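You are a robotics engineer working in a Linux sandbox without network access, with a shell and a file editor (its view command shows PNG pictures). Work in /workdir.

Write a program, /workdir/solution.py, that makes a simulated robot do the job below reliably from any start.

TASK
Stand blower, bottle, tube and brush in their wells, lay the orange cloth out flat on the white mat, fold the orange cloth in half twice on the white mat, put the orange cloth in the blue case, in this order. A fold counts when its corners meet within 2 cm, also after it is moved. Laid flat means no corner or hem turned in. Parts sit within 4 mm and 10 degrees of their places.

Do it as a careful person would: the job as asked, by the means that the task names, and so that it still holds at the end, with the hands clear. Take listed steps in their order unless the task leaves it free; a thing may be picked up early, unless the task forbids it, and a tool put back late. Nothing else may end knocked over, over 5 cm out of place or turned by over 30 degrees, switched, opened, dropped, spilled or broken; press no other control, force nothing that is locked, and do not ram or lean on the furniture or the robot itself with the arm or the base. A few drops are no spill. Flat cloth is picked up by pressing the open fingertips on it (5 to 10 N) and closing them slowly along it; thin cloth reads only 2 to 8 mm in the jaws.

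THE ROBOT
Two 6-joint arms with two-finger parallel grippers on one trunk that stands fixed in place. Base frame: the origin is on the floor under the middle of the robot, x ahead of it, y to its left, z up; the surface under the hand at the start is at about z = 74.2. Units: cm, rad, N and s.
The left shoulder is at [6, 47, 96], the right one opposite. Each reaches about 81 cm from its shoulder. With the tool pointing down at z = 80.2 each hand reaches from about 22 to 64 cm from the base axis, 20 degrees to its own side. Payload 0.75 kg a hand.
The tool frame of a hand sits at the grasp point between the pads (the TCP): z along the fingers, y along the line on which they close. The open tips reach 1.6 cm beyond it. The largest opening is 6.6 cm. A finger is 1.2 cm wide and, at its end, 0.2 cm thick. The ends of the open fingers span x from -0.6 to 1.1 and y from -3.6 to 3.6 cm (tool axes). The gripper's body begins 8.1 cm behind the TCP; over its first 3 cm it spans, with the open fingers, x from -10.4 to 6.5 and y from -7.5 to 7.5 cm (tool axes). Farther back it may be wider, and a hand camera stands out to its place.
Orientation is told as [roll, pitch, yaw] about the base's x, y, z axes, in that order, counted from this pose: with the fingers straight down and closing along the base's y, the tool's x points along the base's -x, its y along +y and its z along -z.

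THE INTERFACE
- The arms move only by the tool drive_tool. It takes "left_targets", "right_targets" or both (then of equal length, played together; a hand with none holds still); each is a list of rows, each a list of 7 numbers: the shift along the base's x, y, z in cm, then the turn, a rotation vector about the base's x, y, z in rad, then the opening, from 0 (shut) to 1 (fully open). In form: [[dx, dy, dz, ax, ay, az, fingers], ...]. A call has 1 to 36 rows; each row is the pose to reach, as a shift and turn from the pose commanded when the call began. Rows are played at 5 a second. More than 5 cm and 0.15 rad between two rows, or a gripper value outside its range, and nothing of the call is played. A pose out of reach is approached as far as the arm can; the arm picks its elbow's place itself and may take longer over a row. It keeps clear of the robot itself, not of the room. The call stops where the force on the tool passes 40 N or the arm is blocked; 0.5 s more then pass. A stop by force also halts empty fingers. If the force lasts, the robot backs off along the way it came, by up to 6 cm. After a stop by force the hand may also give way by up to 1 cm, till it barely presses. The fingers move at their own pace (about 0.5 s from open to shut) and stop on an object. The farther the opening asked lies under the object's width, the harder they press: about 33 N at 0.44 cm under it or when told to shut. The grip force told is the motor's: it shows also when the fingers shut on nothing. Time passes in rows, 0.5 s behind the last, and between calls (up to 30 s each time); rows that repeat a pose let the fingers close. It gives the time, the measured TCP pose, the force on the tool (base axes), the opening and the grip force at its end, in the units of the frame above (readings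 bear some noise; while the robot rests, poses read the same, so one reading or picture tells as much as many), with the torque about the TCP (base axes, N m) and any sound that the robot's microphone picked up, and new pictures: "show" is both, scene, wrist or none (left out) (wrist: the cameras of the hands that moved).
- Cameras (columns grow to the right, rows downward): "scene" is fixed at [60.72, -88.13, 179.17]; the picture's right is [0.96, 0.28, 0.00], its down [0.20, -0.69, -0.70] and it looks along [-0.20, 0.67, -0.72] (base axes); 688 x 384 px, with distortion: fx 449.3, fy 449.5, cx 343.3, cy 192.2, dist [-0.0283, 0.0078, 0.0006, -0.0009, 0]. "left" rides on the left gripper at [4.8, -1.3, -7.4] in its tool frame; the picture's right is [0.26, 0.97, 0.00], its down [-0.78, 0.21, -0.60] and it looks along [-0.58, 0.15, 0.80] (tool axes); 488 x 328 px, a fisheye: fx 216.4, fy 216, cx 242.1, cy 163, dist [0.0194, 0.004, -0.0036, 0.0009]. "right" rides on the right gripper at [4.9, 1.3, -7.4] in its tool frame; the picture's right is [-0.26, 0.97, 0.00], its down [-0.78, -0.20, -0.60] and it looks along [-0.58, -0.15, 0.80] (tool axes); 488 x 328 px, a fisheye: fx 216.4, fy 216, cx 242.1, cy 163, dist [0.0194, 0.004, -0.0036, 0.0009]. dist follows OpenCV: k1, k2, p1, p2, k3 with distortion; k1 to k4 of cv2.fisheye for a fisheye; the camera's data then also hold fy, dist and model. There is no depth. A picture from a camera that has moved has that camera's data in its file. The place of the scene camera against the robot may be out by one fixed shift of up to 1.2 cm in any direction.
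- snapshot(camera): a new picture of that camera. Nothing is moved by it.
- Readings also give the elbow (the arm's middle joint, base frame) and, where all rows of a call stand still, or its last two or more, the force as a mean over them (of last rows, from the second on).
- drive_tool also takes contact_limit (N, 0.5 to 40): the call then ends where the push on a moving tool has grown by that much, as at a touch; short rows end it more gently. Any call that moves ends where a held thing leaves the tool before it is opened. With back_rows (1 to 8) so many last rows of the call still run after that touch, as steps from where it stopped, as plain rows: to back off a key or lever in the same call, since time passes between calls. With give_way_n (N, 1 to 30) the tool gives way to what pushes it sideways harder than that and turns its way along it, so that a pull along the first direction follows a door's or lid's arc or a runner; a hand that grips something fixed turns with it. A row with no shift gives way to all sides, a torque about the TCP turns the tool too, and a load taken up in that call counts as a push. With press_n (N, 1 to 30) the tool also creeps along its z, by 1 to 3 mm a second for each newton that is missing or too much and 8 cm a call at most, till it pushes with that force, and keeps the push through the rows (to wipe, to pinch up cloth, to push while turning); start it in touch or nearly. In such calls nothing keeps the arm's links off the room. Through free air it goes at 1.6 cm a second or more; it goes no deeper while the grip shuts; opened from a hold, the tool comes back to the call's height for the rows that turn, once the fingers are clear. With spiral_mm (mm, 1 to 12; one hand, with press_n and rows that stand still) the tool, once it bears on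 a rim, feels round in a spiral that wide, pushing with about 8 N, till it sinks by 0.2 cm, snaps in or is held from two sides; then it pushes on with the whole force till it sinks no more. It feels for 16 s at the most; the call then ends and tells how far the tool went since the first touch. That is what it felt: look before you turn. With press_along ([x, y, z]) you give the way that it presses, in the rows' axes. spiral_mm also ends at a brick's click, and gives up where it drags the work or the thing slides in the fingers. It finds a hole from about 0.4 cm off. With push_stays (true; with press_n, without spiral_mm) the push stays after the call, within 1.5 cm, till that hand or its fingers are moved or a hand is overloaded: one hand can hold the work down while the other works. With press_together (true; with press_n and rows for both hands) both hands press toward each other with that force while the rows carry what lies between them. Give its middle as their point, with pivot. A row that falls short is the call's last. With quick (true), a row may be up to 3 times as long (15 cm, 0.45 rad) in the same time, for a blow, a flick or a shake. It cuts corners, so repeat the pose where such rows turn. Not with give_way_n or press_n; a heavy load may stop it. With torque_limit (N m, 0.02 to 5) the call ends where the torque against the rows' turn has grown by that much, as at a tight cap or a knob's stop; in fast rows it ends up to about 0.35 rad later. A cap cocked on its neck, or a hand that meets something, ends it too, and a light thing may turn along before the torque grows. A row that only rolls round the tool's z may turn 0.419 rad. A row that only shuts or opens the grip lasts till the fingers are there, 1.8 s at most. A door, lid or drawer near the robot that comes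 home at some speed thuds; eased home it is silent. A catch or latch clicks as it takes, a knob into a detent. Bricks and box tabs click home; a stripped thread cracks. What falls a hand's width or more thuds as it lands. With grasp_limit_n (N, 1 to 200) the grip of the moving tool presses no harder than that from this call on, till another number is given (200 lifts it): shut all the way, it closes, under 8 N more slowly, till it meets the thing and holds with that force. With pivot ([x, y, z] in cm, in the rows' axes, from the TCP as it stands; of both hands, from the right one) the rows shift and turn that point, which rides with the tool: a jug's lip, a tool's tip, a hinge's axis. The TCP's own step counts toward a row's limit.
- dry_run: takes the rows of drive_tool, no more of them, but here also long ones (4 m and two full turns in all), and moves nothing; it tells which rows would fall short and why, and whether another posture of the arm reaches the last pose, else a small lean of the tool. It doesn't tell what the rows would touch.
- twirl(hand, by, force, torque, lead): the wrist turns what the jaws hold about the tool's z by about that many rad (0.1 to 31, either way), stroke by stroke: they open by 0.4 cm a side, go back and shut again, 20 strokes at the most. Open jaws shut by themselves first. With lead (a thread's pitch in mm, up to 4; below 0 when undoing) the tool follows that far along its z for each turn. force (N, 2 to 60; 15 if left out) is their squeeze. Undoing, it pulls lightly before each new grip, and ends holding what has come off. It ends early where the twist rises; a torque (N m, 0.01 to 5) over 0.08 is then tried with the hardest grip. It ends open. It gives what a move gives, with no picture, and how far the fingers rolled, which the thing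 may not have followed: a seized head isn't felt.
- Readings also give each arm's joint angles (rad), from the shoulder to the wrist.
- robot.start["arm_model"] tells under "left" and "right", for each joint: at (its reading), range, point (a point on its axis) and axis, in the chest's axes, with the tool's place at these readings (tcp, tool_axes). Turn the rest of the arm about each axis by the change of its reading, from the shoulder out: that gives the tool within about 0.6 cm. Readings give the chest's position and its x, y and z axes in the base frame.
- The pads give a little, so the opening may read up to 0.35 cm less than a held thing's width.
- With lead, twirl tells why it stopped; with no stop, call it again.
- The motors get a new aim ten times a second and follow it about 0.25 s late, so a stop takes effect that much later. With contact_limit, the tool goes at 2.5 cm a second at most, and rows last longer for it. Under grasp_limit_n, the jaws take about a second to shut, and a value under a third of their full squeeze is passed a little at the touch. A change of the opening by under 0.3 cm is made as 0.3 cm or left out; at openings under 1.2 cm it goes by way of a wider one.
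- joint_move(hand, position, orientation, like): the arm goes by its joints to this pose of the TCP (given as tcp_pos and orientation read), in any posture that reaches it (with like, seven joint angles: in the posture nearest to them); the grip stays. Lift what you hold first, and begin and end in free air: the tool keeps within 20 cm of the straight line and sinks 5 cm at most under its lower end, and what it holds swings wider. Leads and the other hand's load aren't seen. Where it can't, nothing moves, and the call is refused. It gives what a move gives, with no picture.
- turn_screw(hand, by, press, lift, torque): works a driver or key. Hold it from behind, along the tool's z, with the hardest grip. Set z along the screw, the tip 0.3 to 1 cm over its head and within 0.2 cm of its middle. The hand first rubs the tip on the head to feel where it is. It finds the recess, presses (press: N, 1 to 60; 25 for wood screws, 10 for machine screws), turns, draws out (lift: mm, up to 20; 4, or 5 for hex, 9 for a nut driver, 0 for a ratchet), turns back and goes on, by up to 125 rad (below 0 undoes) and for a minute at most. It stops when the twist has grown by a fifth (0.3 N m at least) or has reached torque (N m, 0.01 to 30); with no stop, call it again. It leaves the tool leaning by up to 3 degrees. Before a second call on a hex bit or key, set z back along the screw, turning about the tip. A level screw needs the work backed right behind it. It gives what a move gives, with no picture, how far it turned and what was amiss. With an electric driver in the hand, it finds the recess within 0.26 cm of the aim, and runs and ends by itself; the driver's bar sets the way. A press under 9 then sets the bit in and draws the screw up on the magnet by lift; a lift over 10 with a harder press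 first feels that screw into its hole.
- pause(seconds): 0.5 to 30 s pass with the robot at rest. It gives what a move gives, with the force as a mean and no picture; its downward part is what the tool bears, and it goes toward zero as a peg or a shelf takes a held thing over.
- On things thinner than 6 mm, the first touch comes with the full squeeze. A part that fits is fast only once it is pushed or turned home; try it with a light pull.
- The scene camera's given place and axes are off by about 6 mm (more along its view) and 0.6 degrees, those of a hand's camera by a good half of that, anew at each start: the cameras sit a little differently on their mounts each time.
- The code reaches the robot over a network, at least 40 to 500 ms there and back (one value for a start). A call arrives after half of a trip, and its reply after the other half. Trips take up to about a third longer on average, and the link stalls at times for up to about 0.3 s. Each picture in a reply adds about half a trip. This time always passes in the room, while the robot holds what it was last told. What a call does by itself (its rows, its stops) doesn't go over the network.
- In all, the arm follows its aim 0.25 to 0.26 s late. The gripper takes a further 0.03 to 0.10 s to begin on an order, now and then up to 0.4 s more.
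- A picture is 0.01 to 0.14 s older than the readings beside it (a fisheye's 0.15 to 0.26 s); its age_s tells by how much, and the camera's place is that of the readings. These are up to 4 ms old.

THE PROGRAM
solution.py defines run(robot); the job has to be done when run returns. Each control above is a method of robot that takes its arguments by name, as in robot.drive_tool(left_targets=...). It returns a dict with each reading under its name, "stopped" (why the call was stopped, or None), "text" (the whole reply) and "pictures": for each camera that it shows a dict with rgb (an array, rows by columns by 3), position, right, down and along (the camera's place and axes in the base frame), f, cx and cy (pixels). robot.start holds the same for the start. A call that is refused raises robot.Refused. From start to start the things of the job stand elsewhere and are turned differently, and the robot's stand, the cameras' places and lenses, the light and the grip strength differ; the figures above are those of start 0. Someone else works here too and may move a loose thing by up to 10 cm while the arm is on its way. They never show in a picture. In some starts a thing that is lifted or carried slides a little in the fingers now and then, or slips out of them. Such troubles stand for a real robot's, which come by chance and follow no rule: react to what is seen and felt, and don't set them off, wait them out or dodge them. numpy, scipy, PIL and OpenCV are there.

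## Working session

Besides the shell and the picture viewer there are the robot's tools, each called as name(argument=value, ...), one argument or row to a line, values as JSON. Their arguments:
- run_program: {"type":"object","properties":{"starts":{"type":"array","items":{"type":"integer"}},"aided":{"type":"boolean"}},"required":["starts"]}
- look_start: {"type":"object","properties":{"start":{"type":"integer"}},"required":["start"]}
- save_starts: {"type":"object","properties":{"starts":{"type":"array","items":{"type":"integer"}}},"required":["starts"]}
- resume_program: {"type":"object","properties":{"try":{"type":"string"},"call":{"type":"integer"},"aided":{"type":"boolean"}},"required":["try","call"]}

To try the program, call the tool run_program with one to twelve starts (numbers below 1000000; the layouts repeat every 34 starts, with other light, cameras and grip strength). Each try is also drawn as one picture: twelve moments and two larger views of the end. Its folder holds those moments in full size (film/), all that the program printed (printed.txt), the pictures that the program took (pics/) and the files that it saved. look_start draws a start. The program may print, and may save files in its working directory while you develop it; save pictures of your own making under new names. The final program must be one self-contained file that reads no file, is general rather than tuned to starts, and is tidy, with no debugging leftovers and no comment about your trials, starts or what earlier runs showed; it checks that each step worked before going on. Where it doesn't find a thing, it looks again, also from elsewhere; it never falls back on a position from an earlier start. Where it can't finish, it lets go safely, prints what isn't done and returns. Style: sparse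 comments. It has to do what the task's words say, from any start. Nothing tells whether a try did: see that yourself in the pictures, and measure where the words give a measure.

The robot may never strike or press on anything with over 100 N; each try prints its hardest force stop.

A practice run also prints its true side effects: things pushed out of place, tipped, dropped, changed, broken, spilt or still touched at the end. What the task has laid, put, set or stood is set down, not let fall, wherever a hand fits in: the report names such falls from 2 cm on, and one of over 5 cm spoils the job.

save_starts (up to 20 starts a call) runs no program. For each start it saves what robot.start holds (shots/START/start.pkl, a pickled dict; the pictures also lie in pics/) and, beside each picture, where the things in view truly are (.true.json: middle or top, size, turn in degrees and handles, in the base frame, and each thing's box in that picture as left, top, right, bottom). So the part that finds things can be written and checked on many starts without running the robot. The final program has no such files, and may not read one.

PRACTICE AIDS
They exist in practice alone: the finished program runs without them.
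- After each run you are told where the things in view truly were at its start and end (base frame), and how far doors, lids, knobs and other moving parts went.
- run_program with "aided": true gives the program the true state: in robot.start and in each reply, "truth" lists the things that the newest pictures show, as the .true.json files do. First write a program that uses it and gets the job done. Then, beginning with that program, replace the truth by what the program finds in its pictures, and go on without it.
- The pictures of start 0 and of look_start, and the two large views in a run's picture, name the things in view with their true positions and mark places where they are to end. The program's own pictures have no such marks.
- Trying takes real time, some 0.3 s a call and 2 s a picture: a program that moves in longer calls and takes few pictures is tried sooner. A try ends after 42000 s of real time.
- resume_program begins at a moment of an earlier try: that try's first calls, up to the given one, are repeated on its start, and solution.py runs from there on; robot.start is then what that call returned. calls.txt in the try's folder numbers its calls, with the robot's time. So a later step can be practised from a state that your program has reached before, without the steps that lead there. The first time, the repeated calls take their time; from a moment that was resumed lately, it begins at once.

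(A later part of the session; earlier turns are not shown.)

```bash
cd /workdir && grep -n "def \|^class " src/c_things.py src/d_items.py; sed -n '/^class Case/,/^class [A-Z][a-z]*[:(]/p' src/c_things.py | head -120; nproc; free -g
```

```text
src/c_things.py:5:def axes_about(axis):
src/c_things.py:10:class Item:
src/c_things.py:13:    def __init__(self, name, parts, hold, squeeze):
src/c_things.py:22:    def upright(self):
src/c_things.py:25:    def radius(self, h):
src/c_things.py:28:    def colour(self, h):
src/c_things.py:32:    def spheres(self):
src/c_things.py:36:    def shown(self, points, eye):
src/c_things.py:42:    def outline(self, eye):
src/c_things.py:61:    def guess(self, view, mat, level, axes):
src/c_things.py:88:    def match(self, views, foot, axis, freedom, reaches=(7, 3, 1.5), squash=np.eye(3)):
src/c_things.py:92:        def pose(x):
src/c_things.py:97:        def misses(x):
src/c_things.py:113:    def is_marked(self, view, foot, axis):
src/c_things.py:121:    def find(self, views, mat, ground, fallen=False):
src/c_things.py:141:class Case:
src/c_things.py:149:    def __init__(self, x, y, yaw, rise=0.0):
src/c_things.py:153:    def point(self, x, y, z):
src/c_things.py:156:    def local(self, points):
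src/c_things.py:159:    def well(self, item):
src/c_things.py:162:    def gap(self, points):
src/c_things.py:167:    def spheres(self):
src/c_things.py:174:    def guess(cls, view, mat):
src/c_things.py:190:    def matched(self, view, names):
src/c_things.py:206:            def misses(x, start=case):
src/c_things.py:217:def kit():
src/d_items.py:9:class Lost(Trouble):
src/d_items.py:13:def hand_gap(pose, opening, balls):
src/d_items.py:23:class ItemHands(Cell):
src/d_items.py:26:    def __init__(self, robot):
src/d_items.py:36:    def take_turn(self, arm):
src/d_items.py:41:    def rise(self, arm, z=89.0):
src/d_items.py:45:    def viewpoint(self, arm, target, height, swing=0.0, back=0.25, dip=0.42):
src/d_items.py:55:    def look_at(self, arm, target, height=27.0, swing=0.0):
src/d_items.py:64:    def lookouts(self, last=None):
src/d_items.py:74:    def note_heap(self, view):
src/d_items.py:81:    def ground(self, item, point):
src/d_items.py:88:    def find(self, item, views, fallen=False):
src/d_items.py:91:    def locate(self, item, fallen=False):
src/d_items.py:106:    def see_case(self, view):
src/d_items.py:119:    def place_case(self, case):
src/d_items.py:124:    def locate_case(self):
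src/d_items.py:135:    def room(self, pose):
src/d_items.py:143:    def obstacles(self, but=None):
src/d_items.py:147:    def opening_for(item):
src/d_items.py:151:    def grasp_pose(item, foot, yaw, tilt):
src/d_items.py:156:    def stand_off(item, pose):
src/d_items.py:160:    def clearance(self, pose, above, opening, balls):
src/d_items.py:164:    def approach(self, arm, item, foot, tilts, opening, margin=0.0):
src/d_items.py:180:    def mat_places(self, item, cost):
src/d_items.py:184:        def crowding(foot):
src/d_items.py:190:    def free_place(self, arm, item, tilt, start, aside=False):
src/d_items.py:192:        def cost(foot):
src/d_items.py:203:    def way_to_well(self, item):
src/d_items.py:213:    def close_on(self, arm, item):
src/d_items.py:224:    def check_grip(self, arm, item):
src/d_items.py:230:    def inspect(self, arm, item):
src/d_items.py:249:    def pick(self, arm, item, pose_for, above):
src/d_items.py:270:    def pick_standing(self, arm, item, yaw, tilt):
src/d_items.py:271:        def pose_for(item):
src/d_items.py:276:    def holding_pose(self, foot, yaw):
src/d_items.py:282:    def foot_in(self, pose):
src/d_items.py:285:    def carry(self, arm, item, goal, lowest):
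src/d_items.py:309:    def let_go(self, arm, item, opening):
src/d_items.py:315:    def set_down(self, arm, item, foot, yaw):
src/d_items.py:324:    def put_back(self, arm, item):
src/d_items.py:330:    def press_home(self, item, yaw):
src/d_items.py:334:        def depth():
src/d_items.py:337:        def sink(goal, step, force):
src/d_items.py:358:    def insert(self, item):
src/d_items.py:380:    def in_well(self, item):
src/d_items.py:389:    def lying_pose(self, item, foot, axis, R):
src/d_items.py:394:    def lying_grasp(self, arm, item, foot, axis, attitudes):
src/d_items.py:404:    def pick_lying(self, arm, item, R):
src/d_items.py:405:        def pose_for(item):
src/d_items.py:410:    def stand_up(self, item):
src/d_items.py:412:        def over_the_top(axis):
src/d_items.py:429:    def lay_better(self, arm, item, R, attitudes_for):
src/d_items.py:448:    def fetch(self, item):
src/d_items.py:462:    def rid_hand(self):
src/d_items.py:474:    def pack(self, item):
class Case:
    """The case, in axes whose origin is the middle of its big compartment and whose x points to the wells."""

    FLOOR, FOAM, RIM = 74.4, 76.63, 77.0
    DEPTH = FOAM - FLOOR
    HALF, END = 11.2, 17.7
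    WELLS = {"blower": (14.6, 8.04, 2.32), "bottle": (14.6, 1.86, 1.82), "tube": (14.6, -3.63, 1.33), "brush": (14.6, -8.62, 0.93)}

    def __init__(self, x, y, yaw, rise=0.0):
        self.place, self.yaw = np.array([x, y, yaw, rise]), yaw
        self.centre, self.R = np.array([x, y, rise]), rot(UP * yaw)

    def point(self, x, y, z):
        return self.centre + self.R @ np.array([x, y, z], float)

    def local(self, points):
        return (np.asarray(points) - self.centre) @ self.R

    def well(self, item):
        return self.point(*self.WELLS[item.name][:2], self.FLOOR)

    def gap(self, points):
        """How far points lie outside the case, seen from above."""
        x, y, _ = np.moveaxis(self.local(points), -1, 0)
        return np.maximum(np.maximum(-x, np.abs(y)) - self.HALF, x - self.END) - 0.3

    def spheres(self):
        """Balls along the tops of the walls."""
        along, across = np.arange(-self.HALF, self.END, 0.8), np.arange(-self.HALF, self.HALF, 0.8)
        walls = [(x, y) for x in along for y in (-self.HALF, self.HALF)] + [(x, y) for y in across for x in (-self.HALF, self.HALF, self.END)]
        return np.array([[*self.point(x, y, self.RIM - 0.3), 0.3] for x, y in walls])

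    @classmethod
    def guess(cls, view, mat):
        grid = Grid(mat.point(0, -25), (36, 42), 0.4)
        like = np.nan_to_num(likeness(grid.draw(view, view.colours(), cls.FOAM))).astype(np.float32)
        blue, dark, table = like[..., BLUE], like[..., BLACK], like[..., GREEN] + like[..., WHITE]
        offsets = at_height(Grid((0, 0), 24, 0.4).xy, 0)
        best = (120.0, None)
        for yaw in mat.yaw + np.radians(np.arange(-45, 46, 2.5)):
            trial = cls(0, 0, yaw)
            gap, strip = trial.gap(offsets), trial.local(offsets)[..., 0] > cls.HALF
            masks = (gap < 0) & ~strip, (gap < 0) & strip, (gap > 0) & (gap < 3)
            score = 0.16 * sum(cv2.filter2D(seen, -1, mask.astype(np.float32), borderType=cv2.BORDER_CONSTANT)
                               for seen, mask in zip((blue - table, 0.7 * dark - table, 0.5 * table - 0.4 * blue), masks))
            if score.max() > best[0]:
                best = score.max(), cls(*grid.xy[np.unravel_index(score.argmax(), score.shape)], yaw)
        return best[1]

    def matched(self, view, names):
        """Fits the foam's edges and then the rims of the named wells; gives the share of the best rim and the case."""
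        t = np.linspace(0.05, 0.95, 24)[:, None]
        corners = np.array([(self.HALF + 0.3, -self.HALF), (self.END, -self.HALF), (self.END, self.HALF), (self.HALF + 0.3, self.HALF)])
        sides = at_height(np.roll(corners, -1, 0) - corners, 0)
        foam = np.vstack([at_height(corner, 76.8) + t * side for corner, side in zip(corners, sides)])
        foam_out = np.repeat(np.cross(unit(sides), UP), len(t), 0)
        circle = np.array([heading(a) for a in np.linspace(0, 2 * np.pi, 40, endpoint=False)])
        rims = np.vstack([np.r_[x, y, self.FOAM] + r * circle for x, y, r in map(self.WELLS.get, names)])
        case, scale = self, view.f[0] / norm(self.point(self.END, 0, self.FOAM) - view.p)
        for reach, wells in ((round(scale), False), (round(0.5 * scale), False), (3, True), (1.5, True)):
            points, outward = (rims, np.tile(circle, (len(names), 1))) if wells else (foam, foam_out)
            world, tangents = case.centre + points @ case.R.T, np.cross(UP, outward @ case.R.T)
            outward = np.cross(tangents, view.p - world)
            seen, pixels, normal = view.edges(world, outward, None if wells else np.full(len(points), BLACK), reach)

            def misses(x, start=case):
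                moved = Case(*start.place + x * [1, 1, 0.05, 1])
                return np.r_[((view.project(moved.centre + points @ moved.R.T) - pixels) * normal).sum(1)[seen],
                             x[:3] * [0.3, 0.3, 3 if wells else 0.3], 3 * moved.centre[2]]

            fit = optimize.least_squares(misses, np.zeros(4), loss="cauchy", f_scale=reach / 4)
            case = Case(*case.place + fit.x * [1, 1, 0.05, 1])
        seen[seen] = np.abs(fit.fun[:-4]) < 0.6
        return seen.reshape(len(names), -1).mean(1).max(), case


def kit():
    return [
        Item("blower", [(ORANGE, [(6.6, 0.8), (7.1, 0.8), (7.6, 0.42), (10.8, 0.2)]),
                        (BLACK, [(0, 1.85), (0.5, 2.08), (1.4, 2.22), (2.5, 2.23), (3.5, 2.17), (4.5, 2.0), (5.3, 1.72), (6, 1.32), (6.6, 0.8)])], 3.7, 8),
        Item("bottle", [(TEAL, [(3, 1.75), (5.8, 1.75)]), (WHITE, [(0, 1.62), (0.15, 1.75), (3, 1.75)]),
                        (WHITE, [(5.8, 1.75), (6.9, 1.75), (7.4, 1.4), (7.8, 0.96)]), (TEAL, [(7.8, 0.96), (8.95, 0.96)]),
                        (WHITE, [(8.95, 0.73), (10.2, 0.73)])], 5.4, 15),
        Item("tube", [(YELLOW, [(0, 1.1), (0.15, 1.24), (7.2, 1.25)]), (WHITE, [(7.2, 1.3), (8.35, 1.3)])], 5.4, 12),
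        Item("brush", [(RED, [(0, 0.77), (5.9, 0.77)]), (WHITE, [(5.9, 0.68), (7.1, 0.65)]),
                       (BLACK, [(7.1, 0.6), (9.2, 0.82)])], 4.9, 20),
    ]
2
               total        used        free      shared  buff/cache   available
Mem:               3           0           3           0           0           3
Swap:              0           0           0
```

```bash
cd /workdir && python3 - <<'E'
import re
s=open('dev.py').read()
for n in ('record','tell','cc','rel','note','seen','snap','wide','popq','draw_note'):
    m=re.findall(r'^def '+n+r'\(.*?(?=^\S)',s+'\nX',re.S|re.M)
    print(m[-1] if m else n+' ??')
E
cat show.sh steps.py; tail -30 runs/160_start87/log.txt; tail -5 runs/160_start87/printed.txt; ls runs/160_start87
```

```text
def record(cls,robot,body):
    c=cls(robot) if isinstance(cls,type) else cls; c0=Rig.look; shots=[]
    def look(self,arm):
        v=c0(self,arm); v.truth=self.reading.get('truth'); v.t=self.reading['t']; shots.append(v); return v
    Rig.look=look
    call0=Rig.call; n=[0]
    def call(self,tool,**k):
        r=call0(self,tool,**k); n[0]+=1
        m=truth(self,'mat')
        if m and self.mat is not None and hasattr(self,'calibrated') and not hasattr(self,'off'): self.off=self.mat.centre-m['top']
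        if r.get('stopped') and 'contact_limit' not in k: log('STOP',n[0],r['stopped'])
        return r
    Rig.call=call; Rig.ncalls=n
    f0=Rig.follow
    def follow(self,paths,*a,**k):
        if len(getattr(self,'packed',[]))==4:
            B=self.obstacles(); who=[f.name for f in traceback.extract_stack()[-5:-1]]
            if self.right in paths:
                g=min((norm((p+HAND_BALLS[:,:3]@R.T)[:,None]-B[:,:3])-HAND_BALLS[:,3:]-B[:,3]).min() for p,R in paths[self.right])
                if g<2: log('NEAR items',float(g),*who)
            N=len(next(iter(paths.values()))); P={a:paths.get(a,[a.pose]*N) for a in self.arms}
            g=min(arms_gap({a:P[a][i] for a in P}) for i in range(N))
            if g<.5: log('NEAR arms',float(g),*who)
        return f0(self,paths,*a,**k)
    Rig.follow=follow
    try: body(c)
    except Exception as ex:
        log('FAILED',c.reading['t'],traceback.format_exc()[-600:]); print('FAILED',repr(ex))
    dump(shots,'shots')

def tell(c,tag):
    if not truth(c,'cloth'): return log(f'  {tag:8}',[a.opening for a in c.arms])
    o=c.mat.centre
    log(f'  {tag:8}',' '.join('%d:(%.1f %.1f %.1f)'%(i,*p) for i,p in enumerate(cc(c)-o)),'max',round(float(pairs(c).max()),1),[a.opening for a in c.arms],'R (%.1f %.1f %.1f)'%tuple(c.right.tip-o),'L (%.1f %.1f %.1f)'%tuple(c.left.tip-o),'top',truth(c,'cloth')['top_z'],(b:=truth(c,'blower')) and b['centre'][:2])

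def cc(c):
    t=truth(c,'cloth'); return np.array(t['own_corners'])+getattr(c,'off',0)

def rel(c,tag):
    if not truth(c,'cloth'): return log(tag,[(a.opening,c.reading[a.name+'_grasp_force']) for a in c.arms if a.opening<1.5])
    o=cc(c); m=o.mean(0); p=pairs(c)
    log(tag,'mid',m[:2],' '.join(f'{i}:({a:.1f} {b:.1f} {z:.1f})' for i,(a,b,z) in enumerate(np.c_[(o-m)[:,:2],o[:,2]-MAT_Z])),'pairs',p,[(a.opening,c.reading[a.name+'_grasp_force']) for a in c.arms if a.opening<1.5],'top',truth(c,'cloth')['top_z'])

def note(c,o):
    t=truth(c,'cloth'); own=np.array(t['own_corners'])+getattr(c,'off',0) if t else None
    NOTES.append(dict(views=o.views,centre=o.centre,own=own,t=c.reading['t'],open=t and t['lies_open'],top=t and t['top_z'],mat=c.mat))
    dump(NOTES[-1],'note%02d'%(len(NOTES)-1))
    log('SEEN',len(NOTES)-1,c.reading['t'],'area',round(o.area),o.whole,t and (t['lies_open'],t['top_z']),
        ' '.join(f"{i}:{v.score:.2f}"+('*%d'%norm(own-v.point).argmin() if t and norm(own-v.point).min()<1.2 else '') for i,v in enumerate(o.vertices)))

def seen(c,h=37):
    o=c.see_cloth(h); log('   sides',o.sides(),*o.dents(),'pairs',pairs(c),ct(c)); return o

def snap(c,tag,*arms):
    v=c.scene(); t=truth(c,'cloth'); p=np.array(t['centre']) if t else c.cloth_at
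    u=v.project(p).astype(int); im=cv2.copyMakeBorder(v.rgb,100,100,100,100,0)[u[1]+45:u[1]+150,u[0]+35:u[0]+165]
    im=cv2.resize(im,(260,210),interpolation=cv2.INTER_CUBIC); cv2.putText(im,f'{len(NOTES)} {tag}',(5,20),0,.6,(255,255,0),2); SNAPS.append(im); sheet(SNAPS,"sheet.png",6,1)
    for a in arms: wide(c,tag,a)

def wide(c,tag,arm,n=6):
    im=c.look(arm).rgb[0:250,90:400]; im=cv2.resize(im,(260,210),interpolation=cv2.INTER_AREA); cv2.putText(im,tag,(3,14),0,.45,(0,0,255),1); SNAPS.append(im); sheet(SNAPS,'sheet.png',n,1)

def popq():
    with open('/workdir/queue.json','r+') as f:
        fcntl.flock(f,fcntl.LOCK_EX); q=json.load(f); v=q.pop(0); f.seek(0); f.truncate(); json.dump(q,f)
    return v

def draw_note(n,k=0,size=420,half=27,o=None,label=''):
    o=o or Outline(n['views'],n['centre']); g=Grid(o.centre,half,2*half/size); v=o.views[k]
    im=np.nan_to_num(g.draw(v,v.rgb.astype(np.float32),MAT_Z+.1)).clip(0,255).astype(np.uint8)[::-1,::-1].copy()
    px=lambda p: tuple(int(x) for x in (size-g.cell(p))[::-1])
    for p in o.points[::3]: cv2.circle(im,px(p),0,(0,0,255),-1)
    for i,x in enumerate(o.vertices):
        cv2.putText(im,f'{i}:{x.score:.1f}',tuple(np.add(px(x.point+2.2*x.outward),(-14,4)).tolist()),0,.42,(0,0,160),1)
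    if n['own'] is not None:
        for i,p in enumerate(n['own']): cv2.circle(im,px(p),5,(0,255,255),1)
    cv2.putText(im,f"{label} {n['open']}",(4,16),0,.55,(255,0,255),2)
    return im

#!/bin/bash
cd /workdir; f=""
for r in "$@"; do d=$(ls -d runs/${r}*|head -1); echo == $d; grep -vE "^SEEN [1-9]|^SEEN 0 [0-9]|closing|pinched mid|STEP|shape|true mid" $d/log.txt | sed -E 's/ own .*//; s/ \[5[0-9.]*, -[0-9.]*\]$//' | sed -E "s, R \([^)]*\),,"| cut -c1-190; [ -f $d/sheet.png ] && f="$f $d/sheet.png"; done
python3 mont.py 1 1 $f
import sys,glob,re
for d in sorted(sum([glob.glob(f'runs/{a}*') for a in sys.argv[1:]],[])):
    out=[];last=''
    for l in open(d+'/log.txt'):
        if l.startswith('SEEN') and 'area' in l:
            m=re.match(r'SEEN (\d+) \S+ area (\d+) \w+ (?:\(([\d.]+))?',l); last=f"{m[1]}:{m[2]}"+(f"/{m[3][1:]}" if m[3] else '')
        elif l.startswith('STEP'): out.append(last+{'spread_once':'S','smooth':'m','first_fold':' F1','crease':' Cr','second_fold':' F2','stow':' ST'}.get(l.split()[1],' '+l.split()[1]))
        elif l.startswith('LOST'): out[-1]+='!'+re.sub(r'.*(slipped|not come|reach|where it|stayed).*',r'\1',l.strip())[:8]
        elif re.match(r'  (FOLDED|STOWED)',l): out[-1]+='='+(re.search(r'max ([\d.]+)',l) or '??')[1]
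        elif l.startswith(('STOP','DONE','FAILED')): out.append('['+l.strip()[:40]+']')
    print(d[5:],' '.join(out))
SEEN 0 VARIANT {'sweep': 2, 'low': 1.8}
  down [ 0.25 -0.16  0.37 74.77  9.5 ] [ 0.1   0.31 -0.11 74.8   8.5 ]
  on       dx [0. 0. 0. 0.] dy [0. 0. 0. 0.] [5.51, 4.64] x [0.25 0.34]
  right    dx [0.1 0.1 0.2 0.1] dy [-0.7 -0.8 -1.9 -1.6] [5.51, 0.77] x [0.25 0.63]
  gather   dx [-1.2 -1.3  1.5  1.5] dy [-1.2 -1.2 -1.5 -1.2] [2.74, 0.49] x [0.25 0.07]
  rise     dx [-1.2 -1.3  1.4  1.4] dy [-1.2 -1.2 -1.6 -1.2] [2.77, 0.49] x [0.02 0.07]
  left     dx [-1.3 -1.6  1.6  1.5] dy [-1.1 -1.1 -1.4 -1.1] [0.44, 0.49] x [0.29 0.07]
  z 1.3
  hang     0:(-13.5 3.9 3.2) 1:(-13.2 3.5 3.7) 2:(-16.0 3.7 3.8) 3:(-14.7 4.0 3.1) max 2.8 [0.44, 0.49] R (-14.0 -8.1 17.1) L (-13.5 2.0 17.2) top 92.7 [51.6, -19.5]
  down     0:(-6.2 4.5 0.3) 1:(-5.4 4.4 0.1) 2:(-7.1 4.3 1.3) 3:(-7.1 4.5 0.5) max 2.1 [0.44, 0.49] R (5.6 -8.2 2.0) L (6.1 2.4 2.1) top 77.5 [51.6, -19.5]
  FOLDED   0:(-6.2 4.5 0.3) 1:(-5.5 4.4 0.1) 2:(-6.8 4.5 1.3) 3:(-7.2 4.4 0.6) max 1.8 [2.01, 1.97] R (7.7 -8.5 8.4) L (8.2 2.4 8.4) top 76.0 [51.6, -19.5]
SEEN 0 644.6 area 217 True (0.25, 76.0) 0:0.65 1:0.42 2:0.69 3:0.85*3
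calls.txt
film
film.png
log.txt
note00.pkl
pics
printed.txt
sheet.png
shots.pkl
solution.py
```

```bash
cd /workdir && cat t20.py; for r in 150 151 156 157 158 159 160 161 162 163 164 165 166 167; do d=runs/${r}_start87; echo "$r $(grep VARIANT $d/log.txt | cut -c15-) $(grep -E '^  on ' $d/log.txt | sed 's/.* x /x /') $(grep FOLDED $d/log.txt | cut -c11-95)"; done
cat > t21.py <<'E'
import sys,glob
from lib import *
def refit(mat,v):
    prior=np.r_[[.6]*3,[.02]*3]; x=np.zeros(6)
    mv=lambda x:v.placed(v.p+x[:3],rot(x[3:])@v.R)
    for reach in (8,3):
        P,px,n=mat.edges_in(mv(x),reach)
        f=optimize.least_squares(lambda x:np.r_[((mv(x).project(P)-px)*n).sum(1),.3*x/prior],x,x_scale=prior,loss='soft_l1',f_scale=reach/8); x=f.x
    return x,len(P),np.median(np.abs(f.fun[:-6])),np.sqrt(np.diag(np.linalg.inv(f.jac.T@f.jac)))*.3
c=restore(Job,None,'runs/116_start87/packed')
for r in sys.argv[1:]:
    for v in load(glob.glob(f'runs/{r}_*')[0]+'/shots'):
        x,n,m,s=refit(c.mat,v); tip=v.tool[0]+v.tool[1]@TIP; t2=v.p+x[:3]+rot(x[3:])@(tip-v.p)
        print(r,round(v.t),tip-c.mat.centre,v.opening,'err',t2-tip,np.degrees(x[3:]),n,round(m,2),s[:3])
E
python3 t21.py 160 164 167
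```

```text
from lib import *
import sys,glob
ims=[]
for r in sys.argv[1:]:
    d=glob.glob(f'runs/{r}_*')[0]
    for v in load(d+'/shots'):
        if 2<v.opening<3.3 and v.p[1]>5:
            im=cv2.resize(v.rgb[50:170,175:335][::-1,::-1],None,fx=2.4,fy=2.4,interpolation=cv2.INTER_CUBIC); im=(255*(im/255.)**.6).astype(np.uint8)
            cv2.putText(im,f'{r} {v.opening}',(3,280),0,.6,(0,0,255),2); last=im
    ims.append(last)
sheet(ims,'v/a.png',4)
150  {'order': 1}   on       0:(11.9 2.7 0.1) 1:(12.1 2.4 0.2) 2:(-17.3 2.7 1.0) 3:(-17.3 2.7 0.3) max 29.4 [5.24, 5.24] R (-2.3 -9.2 0.6) L (-2.4 0.4 0.6) top 75.2 [51.6, -19.5]  0:(-6.4 2.3 0.4) 1:(-6.2 2.5 0.1) 2:(-6.2 4.3 0.8) 3:(-6.7 3.9 0.3) max 2.0 [1.96, 2
151  {'order': 1, 'lift': 3}   on       0:(11.8 2.7 0.1) 1:(12.1 2.3 0.2) 2:(-17.3 2.7 1.0) 3:(-17.3 2.7 0.3) max 29.4 [5.24, 5.22] R (-2.4 -9.3 0.6) L (-2.4 0.7 0.6) top 75.2 [51.6, -19.5]  0:(-6.2 3.7 0.3) 1:(-5.8 3.7 0.1) 2:(-6.1 4.8 1.3) 3:(-6.5 4.8 0.2) max 1.7 [1.96, 2
156  {} x [0.06 0.11]  0:(-6.8 3.6 0.3) 1:(-6.3 3.4 0.1) 2:(-3.5 6.6 0.8) 3:(-7.2 4.1 0.4) max 4.5 [1.96, 2
157  {'rise': 0.4} x [0.29 0.32]  0:(-6.5 3.0 0.3) 1:(-5.9 2.9 0.1) 2:(-3.4 6.4 0.7) 3:(-6.5 4.0 0.3) max 4.6 [1.97, 2
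158  {'w': [6.4, 4.6], 'rise': 0.5} x [0.06 0.36]  0:(-5.8 2.3 0.1) 1:(-4.4 3.3 0.1) 2:(-4.6 4.9 0.9) 3:(-6.0 3.9 0.2) max 3.0 [1.96, 2
159  {'stop': 3.0, 'rise': 0.3, 'ins': [1.3, 1.5]} x [0.16 0.31]  0:(-6.0 4.1 0.3) 1:(-5.3 4.2 0.1) 2:(-5.7 5.1 1.1) 3:(-6.9 4.2 0.5) max 1.6 [1.97, 1
160  {'sweep': 2, 'low': 1.8} x [0.25 0.34]  0:(-6.2 4.5 0.3) 1:(-5.5 4.4 0.1) 2:(-6.8 4.5 1.3) 3:(-7.2 4.4 0.6) max 1.8 [2.01, 1
161  {'way': -1, 'back': 0.6} x [0.08 0.36] 
162  {'way': -1, 'back': 0.6, 'stop': 2.2, 'rise': 1.5} x [0.03 0.32] 
163  {'way': -1, 'back': 0.8, 'w': [5.0, 4.6], 'stop': 2.2, 'rise': 1.1} x [0.07 0.43]  0:(2.6 2.9 0.3) 1:(2.4 3.0 0.5) 2:(1.1 4.6 0.1) 3:(2.8 3.8 0.1) max 2.3 [1.48, 1.43]
164  {} x [-0.22 -0.17]  0:(-5.9 -4.4 0.1) 1:(-4.5 2.2 0.1) 2:(-5.2 5.0 1.9) 3:(-9.9 -4.1 3.3) max 10.3 [1.96
165  {'sq': 5, 'ask': [0]} x [-0.09 -0.  ]  0:(-9.0 -3.6 0.1) 1:(-6.9 3.5 0.1) 2:(-6.5 3.5 0.5) 3:(-9.9 -2.1 1.8) max 7.5 [1.96,
166  {'ask': [0.6, 0], 'sq': 10, 'lift': 0} x [-0.24 -0.06]  0:(-11.6 -4.4 0.1) 1:(-6.7 3.8 0.1) 2:(-6.5 3.2 0.5) 3:(-9.7 -1.6 0.2) max 9.6 [1.96
167  {'ask': [0.8, 0.4], 'lift': 2} x [-0.33  0.01]  0:(-7.2 3.0 0.2) 1:(-6.9 3.6 0.1) 2:(-4.2 5.4 1.3) 3:(-5.6 4.8 1.6) max 4.0 [2.02, 1
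160 597 [-1.6  12.18 24.83] 6.6 err [-0.06  0.    0.03] [-0.04 -0.08  0.08] 81 0.05 [0.12 0.07 0.03]
160 597 [ -1.32 -18.93  24.63] 6.6 err [ 0.02 -0.08  0.03] [0.09 0.04 0.06] 103 0.05 [0.1  0.03 0.03]
160 618 [-2.39  0.93  0.63] 2.74 err [-0.07 -0.15 -0.1 ] [-0.3   0.01  0.09] 18 0.01 [0.46 0.43 0.06]
160 620 [-2.62  0.98  1.19] 2.77 err [-0.06 -0.09 -0.1 ] [-0.23  0.04 -0.11] 19 0.04 [0.45 0.41 0.06]
160 628 [-2.4   0.95  1.31] 0.44 err [-0.01 -0.02 -0.06] [-0.2   0.05 -0.08] 27 0.03 [0.53 0.6  0.08]
160 633 [-13.45   2.07  17.23] 0.44 err [-0.13 -0.21 -0.09] [-0.12 -0.1  -0.03] 64 0.05 [0.1  0.13 0.07]
160 638 [6.12 2.41 2.16] 0.44 err [-0.06  0.04 -0.1 ] [-0.14  0.04 -0.01] 35 0.03 [0.16 0.14 0.05]
160 645 [ 0.8   9.21 19.68] 6.56 err [0.07 0.01 0.06] [-0.23  0.04  0.11] 72 0.05 [0.11 0.1  0.03]
160 645 [  0.29 -15.01  19.44] 6.6 err [ 0.1  -0.11 -0.02] [0.23 0.05 0.11] 81 0.06 [0.1  0.04 0.03]
164 597 [-1.6  12.18 24.83] 6.6 err [-0.06 -0.    0.03] [-0.04 -0.09  0.08] 81 0.05 [0.12 0.07 0.03]
164 597 [ -1.32 -18.93  24.63] 6.6 err [ 0.02 -0.08  0.03] [0.09 0.05 0.06] 103 0.05 [0.1  0.03 0.03]
164 613 [-2.77 -9.8   0.69] 2.19 err [-0.16 -0.07 -0.08] [-0.    0.    0.35] 30 0.05 [0.33 0.37 0.05]
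164 620 [-2.74 -9.89  0.7 ] 0.53 err [-0.01  0.08 -0.07] [ 0.11 -0.01  0.14] 36 0.04 [0.52 0.32 0.07]
164 628 [-2.64  0.66  1.11] 2.86 err [-0.04 -0.06 -0.07] [-0.26  0.06 -0.02] 18 0.02 [0.47 0.4  0.07]
164 631 [-2.42  0.58  1.24] 0.87 err [-0.01 -0.03 -0.06] [-0.29  0.09  0.02] 27 0.03 [0.54 0.6  0.08]
164 636 [-13.75   1.9   17.28] 0.87 err [-0.14 -0.28 -0.11] [-0.07 -0.11  0.06] 58 0.04 [0.11 0.15 0.09]
164 657 [ 0.7   9.04 19.76] 6.56 err [-0.03 -0.05  0.03] [-0.03 -0.01  0.1 ] 73 0.04 [0.11 0.1  0.03]
164 657 [  0.86 -15.43  19.04] 6.6 err [ 0.04 -0.07 -0.  ] [0.22 0.08 0.11] 81 0.05 [0.1  0.04 0.03]
167 597 [-1.6  12.18 24.83] 6.6 err [-0.06  0.    0.03] [-0.04 -0.08  0.08] 81 0.05 [0.12 0.07 0.03]
167 597 [ -1.32 -18.93  24.63] 6.6 err [ 0.02 -0.08  0.03] [0.09 0.05 0.06] 103 0.05 [0.1  0.03 0.03]
167 609 [-2.56 -9.62  0.9 ] 2.21 err [ 0.03 -0.04 -0.08] [-0.05  0.05  0.28] 30 0.04 [0.31 0.35 0.04]
167 616 [-2.49 -9.46  0.95] 0.66 err [-0.    0.02 -0.07] [ 0.19  0.01 -0.01] 37 0.04 [0.53 0.31 0.07]
167 622 [-2.89  0.53  1.15] 2.82 err [-0.01 -0.02 -0.08] [-0.26  0.08 -0.03] 17 0.03 [0.47 0.4  0.07]
167 637 [-2.57  0.42  1.44] 0.42 err [-0.01 -0.02 -0.07] [-0.24  0.07 -0.01] 27 0.03 [0.53 0.6  0.08]
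167 643 [-13.83   1.74  17.08] 0.42 err [-0.1  -0.17 -0.08] [-0.14 -0.09 -0.04] 63 0.05 [0.1  0.13 0.08]
167 654 [ 0.72  8.92 19.74] 6.6 err [-0.07  0.02 -0.01] [-0.1  -0.11  0.08] 71 0.05 [0.11 0.12 0.03]
167 654 [  0.67 -15.28  19.64] 6.6 err [ 0.   -0.07  0.02] [ 0.08 -0.07  0.07] 82 0.06 [0.1  0.04 0.03]
```

```bash
cd /workdir && cat > e68.py <<'E'
def gath(c,G,press,to,rows=3):
    for _ in range(3):
        if not c.bear_down({a:[(np.zeros(3),g) for g in np.r_[np.linspace(a.opening/6.6,to/6.6,rows+1)[1:],to/6.6]] for a in G},press,grasp_limit_n=200): break
def sl(c,tag,o0):
    d=cc(c)-o0; log(f'  {tag:8} dx',d[:,0],'dy',d[:,1],[(a.opening,c.reading[a.name+'_grasp_force']) for a in c.arms],'x',np.array([a.tip[0] for a in c.arms])-o0[:,0].mean(),'z',np.array([a.tip[2] for a in c.arms])-MAT_Z)
def near(c,tag,a):
    v=c.look(a); x=175 if a.side>0 else 150
    im=cv2.resize(v.rgb[45:175,x:x+161][::-1,::-1],(260,210),interpolation=cv2.INTER_CUBIC); im=(255*(im/255.)**.6).astype(np.uint8)
    cv2.putText(im,f'{a.name[0]} {tag} {v.opening}',(3,204),0,.45,(0,0,255),1); SNAPS.append(im); sheet(SNAPS,'sheet.png',6,1)
def ridge(c,a,o0,press,stop,rise,sq,pics=1):
    if stop: gath(c,[a],press,stop,4)
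    p,S=a.pose; p=p+(MAT_Z+rise-a.tip[2])*UP
    if stop: c.go(a,(p+.5*UP,S),step=1); c.go(a,(p,S),step=1)
    sl(c,'rise',o0); near(c,'rise',a)
    if pics: c.fingers({a:1.8/6.6},4); sl(c,'half',o0); near(c,'half',a)
    for k in sq: c.fingers({a:0},5,grasp_limit_n=k); sl(c,f'sq {k}',o0)
def m2(c,o,w=(6.0,4.6),stop=4.0,rise=.7,press=7,ins=(1.5,1.5),lean=.55,slack=.98,low=1.2,top=17,shift=(0,0),sweep=2,path=((18.4,14),(14,11),(4,4)),lift=3,sq=(200,),tent=0):
    L,R=c.arms; nr,fr,fl,nl=o.quad(); mids=(nl+fl)/2,(nr+fr)/2; across=unit(mids[0]-mids[1]); u=np.cross(across,UP); W=c.mat.R[:,0]
    G={a:Grip(m-i*a.side*across+s*u,bearing(across)-a.side*np.pi/2,wi,lean=-lean*a.side*across) for a,m,i,s,wi in zip(c.arms,mids,ins,shift,w)}
    assert all(c.can_take(a,g) for a,g in G.items())
    c.wary=False; c.move({a:[a.raised(g.pose,10)] for a,g in G.items()},step=3); c.touch_down({R:G[R]} if tent else G,press); o0=cc(c); sl(c,'on',o0)
    ridge(c,R,o0,press,2.2,1.0,(200,),0)
    c.go(R,(R.pose[0]+lift*UP,R.pose[1]),step=1); sl(c,'lift',o0)
    if tent:
        near(c,'tent',L); p,S=G[L].pose; c.go(L,(p+3*UP,S),grip=w[0]/6.6); c.go(L,(p+(rise+.4)*UP,S),step=1); c.go(L,(p+rise*UP,S),step=1)
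    else: near(c,'lift',L)
    ridge(c,L,o0,press,0 if tent else stop,rise,sq)
    first=(c.left.tip+c.right.tip)/2; end=c.mat.point(3,-3); offs={a:slack*at_height(a.tip-first,0.) for a in G}; t=wrap(np.pi/2-bearing(across))
    leans={a:-lean*a.side*c.mat.R[:,1] for a in G}
    def along(*ps,**k): c.draw({a:[(at_height(p,MAT_Z+z)+rot(UP*s*t)@offs[a],g.closing+s*t) for p,z,s in ps] for a,g in G.items()},step=1.5,leans=leans,**k)
    along((first,top,0),(end-20*W,top,1),rest=4); tell(c,'hang'); wide(c,'hang',L)
    along(*[(end-b*W,z,1) for b,z in list(path)+[(0,low)]]); tell(c,'down')
    c.release(dict.fromkeys(G,sweep*W),leans); tell(c,'FOLDED'); c.cloth_at=end-7*W
    o=c.see_cloth(27); SNAPS.append(draw_note(NOTES[-1],1,210,12,o)); sheet(SNAPS,'sheet.png',6)
def run(robot):
    e=Exp(robot,'/workdir/runs/116_start87/packed'); V.update(popq()); log('SEEN 0 VARIANT',V)
    def body(c):
        c.outline=o=Outline([c.look(a) for a in c.arms],c.mat.point(-3,-3))
        m2(c,o,**V)
    record(e.c,robot,body)
E
./build.sh e68.py; echo '[{"tent":1,"lift":5},{},{"shift":[-0.35,0]},{"shift":[0.4,0]}]' > queue.json
```

```text
(no output)
```

resume_program(
  try="147_start87",
  call=380,
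  aided=true,
)

```text
start 87: the program ran to its end; ended at 651 s after 32 calls; force stops 0; side effects: none; picture: runs/168_start87/film.png
truly, at the start (base frame, cm): black air blower middle [51.4, 39.2, 79.4], turned -174.0 degrees; white spray bottle middle [42.5, 44.8, 79.1], turned 87.0 degrees; yellow swab tube middle [43.1, 33.6, 78.2], turned -69.0 degrees; red keyboard brush middle [61.8, 29.5, 78.6], turned -78.0 degrees; orange cloth middle [31.5, 41.8, 76.1], its own corners [[27.1, 40.1, 74.1], [35.9, 37.2, 74.1], [32.4, 35.3, 82.7], [29.9, 56.0, 74.3]], 22% lying open; white mat top [43.5, 6.0, 74.2], turned -90.0 degrees; blue case top [37.0, -27.5, 74.4], turned -90.0 degrees; blue case middle [40.2, -27.5, 75.5], turned -90.0 degrees
truly, at the end (base frame, cm): black air blower middle [51.6, -19.5, 79.8], turned 100.0 degrees; white spray bottle middle [51.5, -25.9, 79.5], turned 16.0 degrees; yellow swab tube middle [51.6, -31.3, 78.6], turned -112.0 degrees; red keyboard brush middle [51.6, -36.1, 79.0], turned -122.0 degrees; orange cloth middle [42.0, 2.7, 74.8], its own corners [[34.7, 10.4, 74.3], [37.2, 10.6, 74.3], [34.4, 8.2, 75.6], [34.4, 8.8, 74.6]], 27% lying open; white mat top [43.5, 6.0, 74.2], turned -90.0 degrees; blue case top [37.0, -27.5, 74.4], turned -90.0 degrees; blue case middle [40.2, -27.5, 75.5], turned -90.0 degrees
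```

resume_program(
  try="147_start87",
  call=380,
  aided=true,
)

```text
start 87: the program ran to its end; ended at 651 s after 31 calls; force stops 0; side effects: none; picture: runs/169_start87/film.png
truly, at the start (base frame, cm): black air blower middle [51.4, 39.2, 79.4], turned -174.0 degrees; white spray bottle middle [42.5, 44.8, 79.1], turned 87.0 degrees; yellow swab tube middle [43.1, 33.6, 78.2], turned -69.0 degrees; red keyboard brush middle [61.8, 29.5, 78.6], turned -78.0 degrees; orange cloth middle [31.5, 41.8, 76.1], its own corners [[27.1, 40.1, 74.1], [35.9, 37.2, 74.1], [32.4, 35.3, 82.7], [29.9, 56.0, 74.3]], 22% lying open; white mat top [43.5, 6.0, 74.2], turned -90.0 degrees; blue case top [37.0, -27.5, 74.4], turned -90.0 degrees; blue case middle [40.2, -27.5, 75.5], turned -90.0 degrees
truly, at the end (base frame, cm): black air blower middle [51.6, -19.5, 79.8], turned 100.0 degrees; white spray bottle middle [51.5, -25.9, 79.5], turned 16.0 degrees; yellow swab tube middle [51.6, -31.3, 78.6], turned -112.0 degrees; red keyboard brush middle [51.6, -36.1, 79.0], turned -122.0 degrees; orange cloth middle [41.5, 3.5, 74.6], its own corners [[35.2, 10.7, 74.5], [36.1, 10.9, 74.3], [34.6, 11.2, 75.4], [34.9, 11.3, 74.6]], 26% lying open; white mat top [43.5, 6.0, 74.2], turned -90.0 degrees; blue case top [37.0, -27.5, 74.4], turned -90.0 degrees; blue case middle [40.2, -27.5, 75.5], turned -90.0 degrees
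```

resume_program(
  try="147_start87",
  call=380,
  aided=true,
)

```text
start 87: the program ran to its end; ended at 649 s after 31 calls; force stops 0; side effects: none; picture: runs/170_start87/film.png
truly, at the start (base frame, cm): black air blower middle [51.4, 39.2, 79.4], turned -174.0 degrees; white spray bottle middle [42.5, 44.8, 79.1], turned 87.0 degrees; yellow swab tube middle [43.1, 33.6, 78.2], turned -69.0 degrees; red keyboard brush middle [61.8, 29.5, 78.6], turned -78.0 degrees; orange cloth middle [31.5, 41.8, 76.1], its own corners [[27.1, 40.1, 74.1], [35.9, 37.2, 74.1], [32.4, 35.3, 82.7], [29.9, 56.0, 74.3]], 22% lying open; white mat top [43.5, 6.0, 74.2], turned -90.0 degrees; blue case top [37.0, -27.5, 74.4], turned -90.0 degrees; blue case middle [40.2, -27.5, 75.5], turned -90.0 degrees
truly, at the end (base frame, cm): black air blower middle [51.6, -19.5, 79.8], turned 100.0 degrees; white spray bottle middle [51.5, -25.9, 79.5], turned 16.0 degrees; yellow swab tube middle [51.6, -31.3, 78.6], turned -112.0 degrees; red keyboard brush middle [51.6, -36.1, 79.0], turned -122.0 degrees; orange cloth middle [40.7, 3.4, 74.7], its own corners [[33.1, 9.7, 74.3], [35.2, 10.1, 74.3], [35.4, 12.1, 75.0], [32.8, 10.3, 74.3]], 29% lying open; white mat top [43.5, 6.0, 74.2], turned -90.0 degrees; blue case top [37.0, -27.5, 74.4], turned -90.0 degrees; blue case middle [40.2, -27.5, 75.5], turned -90.0 degrees
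```

resume_program(
  try="147_start87",
  call=380,
  aided=true,
)

```text
start 87: the program ran to its end; ended at 648 s after 28 calls; force stops 0; side effects: none; picture: runs/171_start87/film.png
truly, at the start (base frame, cm): black air blower middle [51.4, 39.2, 79.4], turned -174.0 degrees; white spray bottle middle [42.5, 44.8, 79.1], turned 87.0 degrees; yellow swab tube middle [43.1, 33.6, 78.2], turned -69.0 degrees; red keyboard brush middle [61.8, 29.5, 78.6], turned -78.0 degrees; orange cloth middle [31.5, 41.8, 76.1], its own corners [[27.1, 40.1, 74.1], [35.9, 37.2, 74.1], [32.4, 35.3, 82.7], [29.9, 56.0, 74.3]], 22% lying open; white mat top [43.5, 6.0, 74.2], turned -90.0 degrees; blue case top [37.0, -27.5, 74.4], turned -90.0 degrees; blue case middle [40.2, -27.5, 75.5], turned -90.0 degrees
truly, at the end (base frame, cm): black air blower middle [51.6, -19.5, 79.8], turned 100.0 degrees; white spray bottle middle [51.5, -25.9, 79.5], turned 16.0 degrees; yellow swab tube middle [51.6, -31.3, 78.6], turned -112.0 degrees; red keyboard brush middle [51.6, -36.1, 79.0], turned -122.0 degrees; orange cloth middle [40.9, 3.4, 74.6], its own corners [[34.6, 10.7, 74.3], [37.0, 11.2, 74.3], [35.0, 11.7, 75.3], [34.4, 11.4, 74.5]], 27% lying open; white mat top [43.5, 6.0, 74.2], turned -90.0 degrees; blue case top [37.0, -27.5, 74.4], turned -90.0 degrees; blue case middle [40.2, -27.5, 75.5], turned -90.0 degrees
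```

```bash
cd /workdir; ./show.sh 168 169 170 171
```

```text
== runs/168_start87
SEEN 0 VARIANT {'tent': 1, 'lift': 5}
  down [ 0.22  0.39 -0.41 74.85  9.6 ]
  down [ 0.14 -0.07 -0.26 74.73  9.2 ]
  on       dx [0. 0. 0. 0.] dy [0. 0. 0. 0.] [(6.6, 0.1), (4.56, 0.2)] x [-0.15  0.43] z [11.79  0.53]
  rise     dx [-0.2 -0.3  0.6  0.1] dy [-0.7 -0.8 -2.  -1.7] [(6.6, 0.1), (2.23, 0.0)] x [-0.17  0.54] z [11.69  0.85]
  sq 200   dx [-0.3 -0.8  1.4  0.9] dy [-0.7 -0.7 -2.9 -2.6] [(6.6, 0.1), (0.2, 32.8)] x [-0.17  0.7 ] z [11.69  0.95]
  lift     dx [-0.7 -2.3  2.8  1.9] dy [-1.6 -1.6 -3.5 -3.5] [(6.6, 0.1), (0.2, 33.0)] x [-0.17  0.74] z [11.69  5.82]
  rise     dx [-0.7 -2.3  2.8  1.9] dy [-1.6 -1.6 -3.5 -3.5] [(6.0, 0.1), (0.2, 33.2)] x [0.08 0.74] z [0.64 5.81]
  half     dx [-2.1 -3.6  3.4  2.6] dy [-0.8 -0.9 -3.3 -3.1] [(1.9, 0.0), (0.2, 33.2)] x [0.14 0.74] z [0.5  5.81]
  sq 200   dx [-2.7 -4.3  3.9  3.2] dy [-0.4 -0.5 -2.8 -2.6] [(0.24, 32.9), (0.2, 32.4)] x [0.24 0.74] z [0.56 5.81]
  hang     0:(-19.2 4.4 5.4) 1:(-18.3 2.8 6.5) 2:(-21.1 2.7 5.5) 3:(-20.4 3.4 5.4) max 3.0 [0.24, 0.2] L (-17.3 2.2 17.0) top 94.1
  down     0:(-8.8 4.5 0.2) 1:(-6.4 4.6 0.1) 2:(-10.0 2.0 1.0) 3:(-9.2 2.9 0.4) max 4.5 [0.24, 0.2] L (2.6 2.4 0.9) top 77.9
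  FOLDED   0:(-8.8 4.4 0.1) 1:(-6.3 4.6 0.1) 2:(-9.1 2.2 1.4) 3:(-9.1 2.8 0.4) max 3.9 [1.99, 2.01] L (4.6 2.7 7.8) top 77.1
== runs/169_start87
SEEN 0 VARIANT {}
  down [ 0.11 -0.38  0.23 74.83 10.6 ] [ 0.22  0.45 -0.52 74.85  8.1 ]
  down [ 0.15  0.14  0.13 74.72 10.8 ] [ 0.3  -0.02 -0.38 74.81 10.3 ]
  on       dx [0. 0. 0. 0.] dy [0. 0. 0. 0.] [(5.9, 0.3), (4.56, 0.5)] x [0.12 0.51] z [0.52 0.61]
  rise     dx [0.1 0.1 0.1 0.1] dy [-0.6 -0.6 -1.6 -1.4] [(5.9, 0.8), (2.23, 0.2)] x [0.22 0.63] z [0.59 0.89]
  sq 200   dx [0.1 0.  0.2 0.2] dy [-0.7 -0.7 -1.8 -1.6] [(5.9, 0.0), (0.27, 32.7)] x [0.22 0.81] z [0.59 1.05]
  lift     dx [-0.1 -0.2  0.4  0.4] dy [-1.3 -1.4 -2.3 -2. ] [(5.88, 0.2), (0.27, 32.5)] x [0.22 0.45] z [0.6  3.62]
  rise     dx [-0.7 -0.8  1.3  1.3] dy [-1.2 -1.3 -1.4 -1.2] [(4.05, 0.0), (0.27, 33.0)] x [0.38 0.49] z [0.62 3.72]
  half     dx [-1.8 -1.9  2.7  2.8] dy [-0.4 -0.4 -0.3  0. ] [(1.75, 0.0), (0.27, 32.4)] x [0.44 0.49] z [0.57 3.72]
  sq 200   dx [-2.4 -2.5  3.2  3.4] dy [-0.1 -0.1  0.   0.3] [(0.46, 21.3), (0.27, 32.5)] x [0.43 0.49] z [0.6  3.72]
  hang     0:(-16.0 5.0 4.7) 1:(-14.6 4.3 5.0) 2:(-19.5 4.5 4.8) 3:(-18.4 5.1 4.7) max 4.9 [0.46, 0.27] L (-16.8 2.6 16.7) top 93.5
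  down     0:(-8.2 4.7 0.3) 1:(-7.3 4.9 0.1) 2:(-8.8 5.3 1.2) 3:(-8.4 5.3 0.4) max 1.9 [0.48, 0.27] L (2.9 2.1 1.5) top 78.2
  FOLDED   0:(-8.3 4.7 0.3) 1:(-7.4 4.9 0.1) 2:(-8.9 5.2 1.2) 3:(-8.6 5.3 0.4) max 1.9 [2.02, 1.94] L (4.6 2.5 7.7) top 76.0
== runs/170_start87
SEEN 0 VARIANT {'shift': [-0.35, 0]}
  down [ 0.37 -0.09  0.46 74.82 10.6 ] [ 0.38  0.35 -0.45 74.79  7.3 ]
  down [ 0.12 -0.27  0.21 74.82 10.9 ] [-0.02  0.06 -0.25 74.74  9.8 ]
  on       dx [0. 0. 0. 0.] dy [0. 0. 0. 0.] [(5.9, 0.0), (4.56, 0.5)] x [-0.28  0.17] z [0.62 0.54]
  rise     dx [0.3 0.1 0.  0. ] dy [-0.8 -0.9 -1.2 -0.9] [(5.9, 0.0), (2.23, 0.1)] x [-0.28  0.28] z [0.56 0.79]
  sq 200   dx [0.2 0.1 0.1 0. ] dy [-1.  -1.1 -1.5 -1.1] [(5.9, 0.0), (0.2, 33.2)] x [-0.28  0.41] z [0.56 1.03]
  lift     dx [0.1 0.  0.2 0.1] dy [-1.7 -1.8 -1.6 -1.2] [(5.87, 0.2), (0.19, 33.3)] x [-0.24  0.11] z [0.56 3.67]
  rise     dx [-0.5 -0.7  1.1  1.2] dy [-1.4 -1.5 -1.  -0.5] [(4.03, 0.0), (0.19, 33.1)] x [-0.07  0.12] z [0.64 3.72]
  half     dx [-1.4 -1.7  2.1  1.5] dy [-0.7 -0.7 -0.2 -0.3] [(1.77, 0.1), (0.19, 33.4)] x [0.01 0.12] z [0.64 3.72]
  sq 200   dx [-1.5 -1.7  2.5  1.5] dy [-0.6 -0.6  0.  -0.3] [(0.8, 31.2), (0.19, 33.9)] x [0.08 0.12] z [0.66 3.72]
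  hang     0:(-15.6 3.8 3.2) 1:(-13.6 3.4 4.5) 2:(-18.6 5.9 5.3) 3:(-18.0 4.5 3.0) max 5.6 [0.48, 0.19] L (-16.9 2.4 16.8) top 92.8
  down     0:(-10.4 3.7 0.1) 1:(-8.2 4.1 0.1) 2:(-8.4 5.9 0.4) 3:(-10.6 4.3 0.1) max 3.0 [0.53, 0.19] L (2.7 2.1 1.2) top 77.5
  FOLDED   0:(-10.4 3.7 0.1) 1:(-8.3 4.1 0.1) 2:(-8.1 6.1 0.8) 3:(-10.7 4.3 0.1) max 3.4 [1.94, 1.97] L (4.7 2.3 7.7) top 76.5
== runs/171_start87
SEEN 0 VARIANT {'shift': [0.4, 0]}
  down [ 0.34 -0.17  0.42 74.79  9.1 ] [ 0.27  0.26 -0.36 74.76  8.6 ]
  on       dx [0. 0. 0. 0.] dy [0. 0. 0. 0.] [(5.92, 0.4), (4.57, 0.3)] x [0.66 0.43] z [0.59 0.56]
  rise     dx [0.3 0.2 0.2 0. ] dy [-0.7 -0.6 -1.5 -1.2] [(5.92, 0.4), (2.23, 0.1)] x [0.66 0.33] z [0.59 0.83]
  sq 200   dx [0.2 0.1 0.4 0.1] dy [-1.1 -1.1 -1.7 -1.2] [(5.92, 0.2), (0.19, 33.1)] x [0.66 0.5 ] z [0.59 0.88]
  lift     dx [0.1 0.  0.5 0.2] dy [-1.5 -1.5 -1.8 -1.4] [(5.88, 0.0), (0.17, 33.5)] x [0.7  0.39] z [0.61 3.58]
  rise     dx [-0.6 -0.7  1.4  1.2] dy [-1.2 -1.3 -1.1 -0.7] [(4.01, 0.1), (0.17, 33.0)] x [0.94 0.38] z [0.75 3.67]
  half     dx [-1.1 -1.5  2.5  2.3] dy [-0.9 -0.7 -0.2  0. ] [(1.65, 1.8), (0.17, 32.7)] x [0.79 0.38] z [0.6  3.67]
  sq 200   dx [-1.1 -1.9  2.9  2.4] dy [-0.9 -0.4  0.3  0.1] [(0.83, 23.3), (0.17, 33.3)] x [0.79 0.38] z [0.6  3.67]
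  hang     0:(-15.4 3.5 3.4) 1:(-14.0 4.1 5.4) 2:(-17.2 4.6 4.1) 3:(-16.5 4.0 3.3) max 3.5 [0.41, 0.17] L (-16.6 2.1 16.9) top 92.6
  down     0:(-8.9 4.7 0.1) 1:(-6.5 5.2 0.1) 2:(-8.5 5.5 1.1) 3:(-9.1 5.3 0.3) max 2.6 [0.37, 0.17] L (3.3 1.8 1.6) top 78.4
  FOLDED   0:(-8.9 4.7 0.1) 1:(-6.5 5.2 0.1) 2:(-8.5 5.7 1.1) 3:(-9.1 5.4 0.3) max 2.6 [1.96, 1.96] L (5.2 2.2 7.6) top 76.8
```

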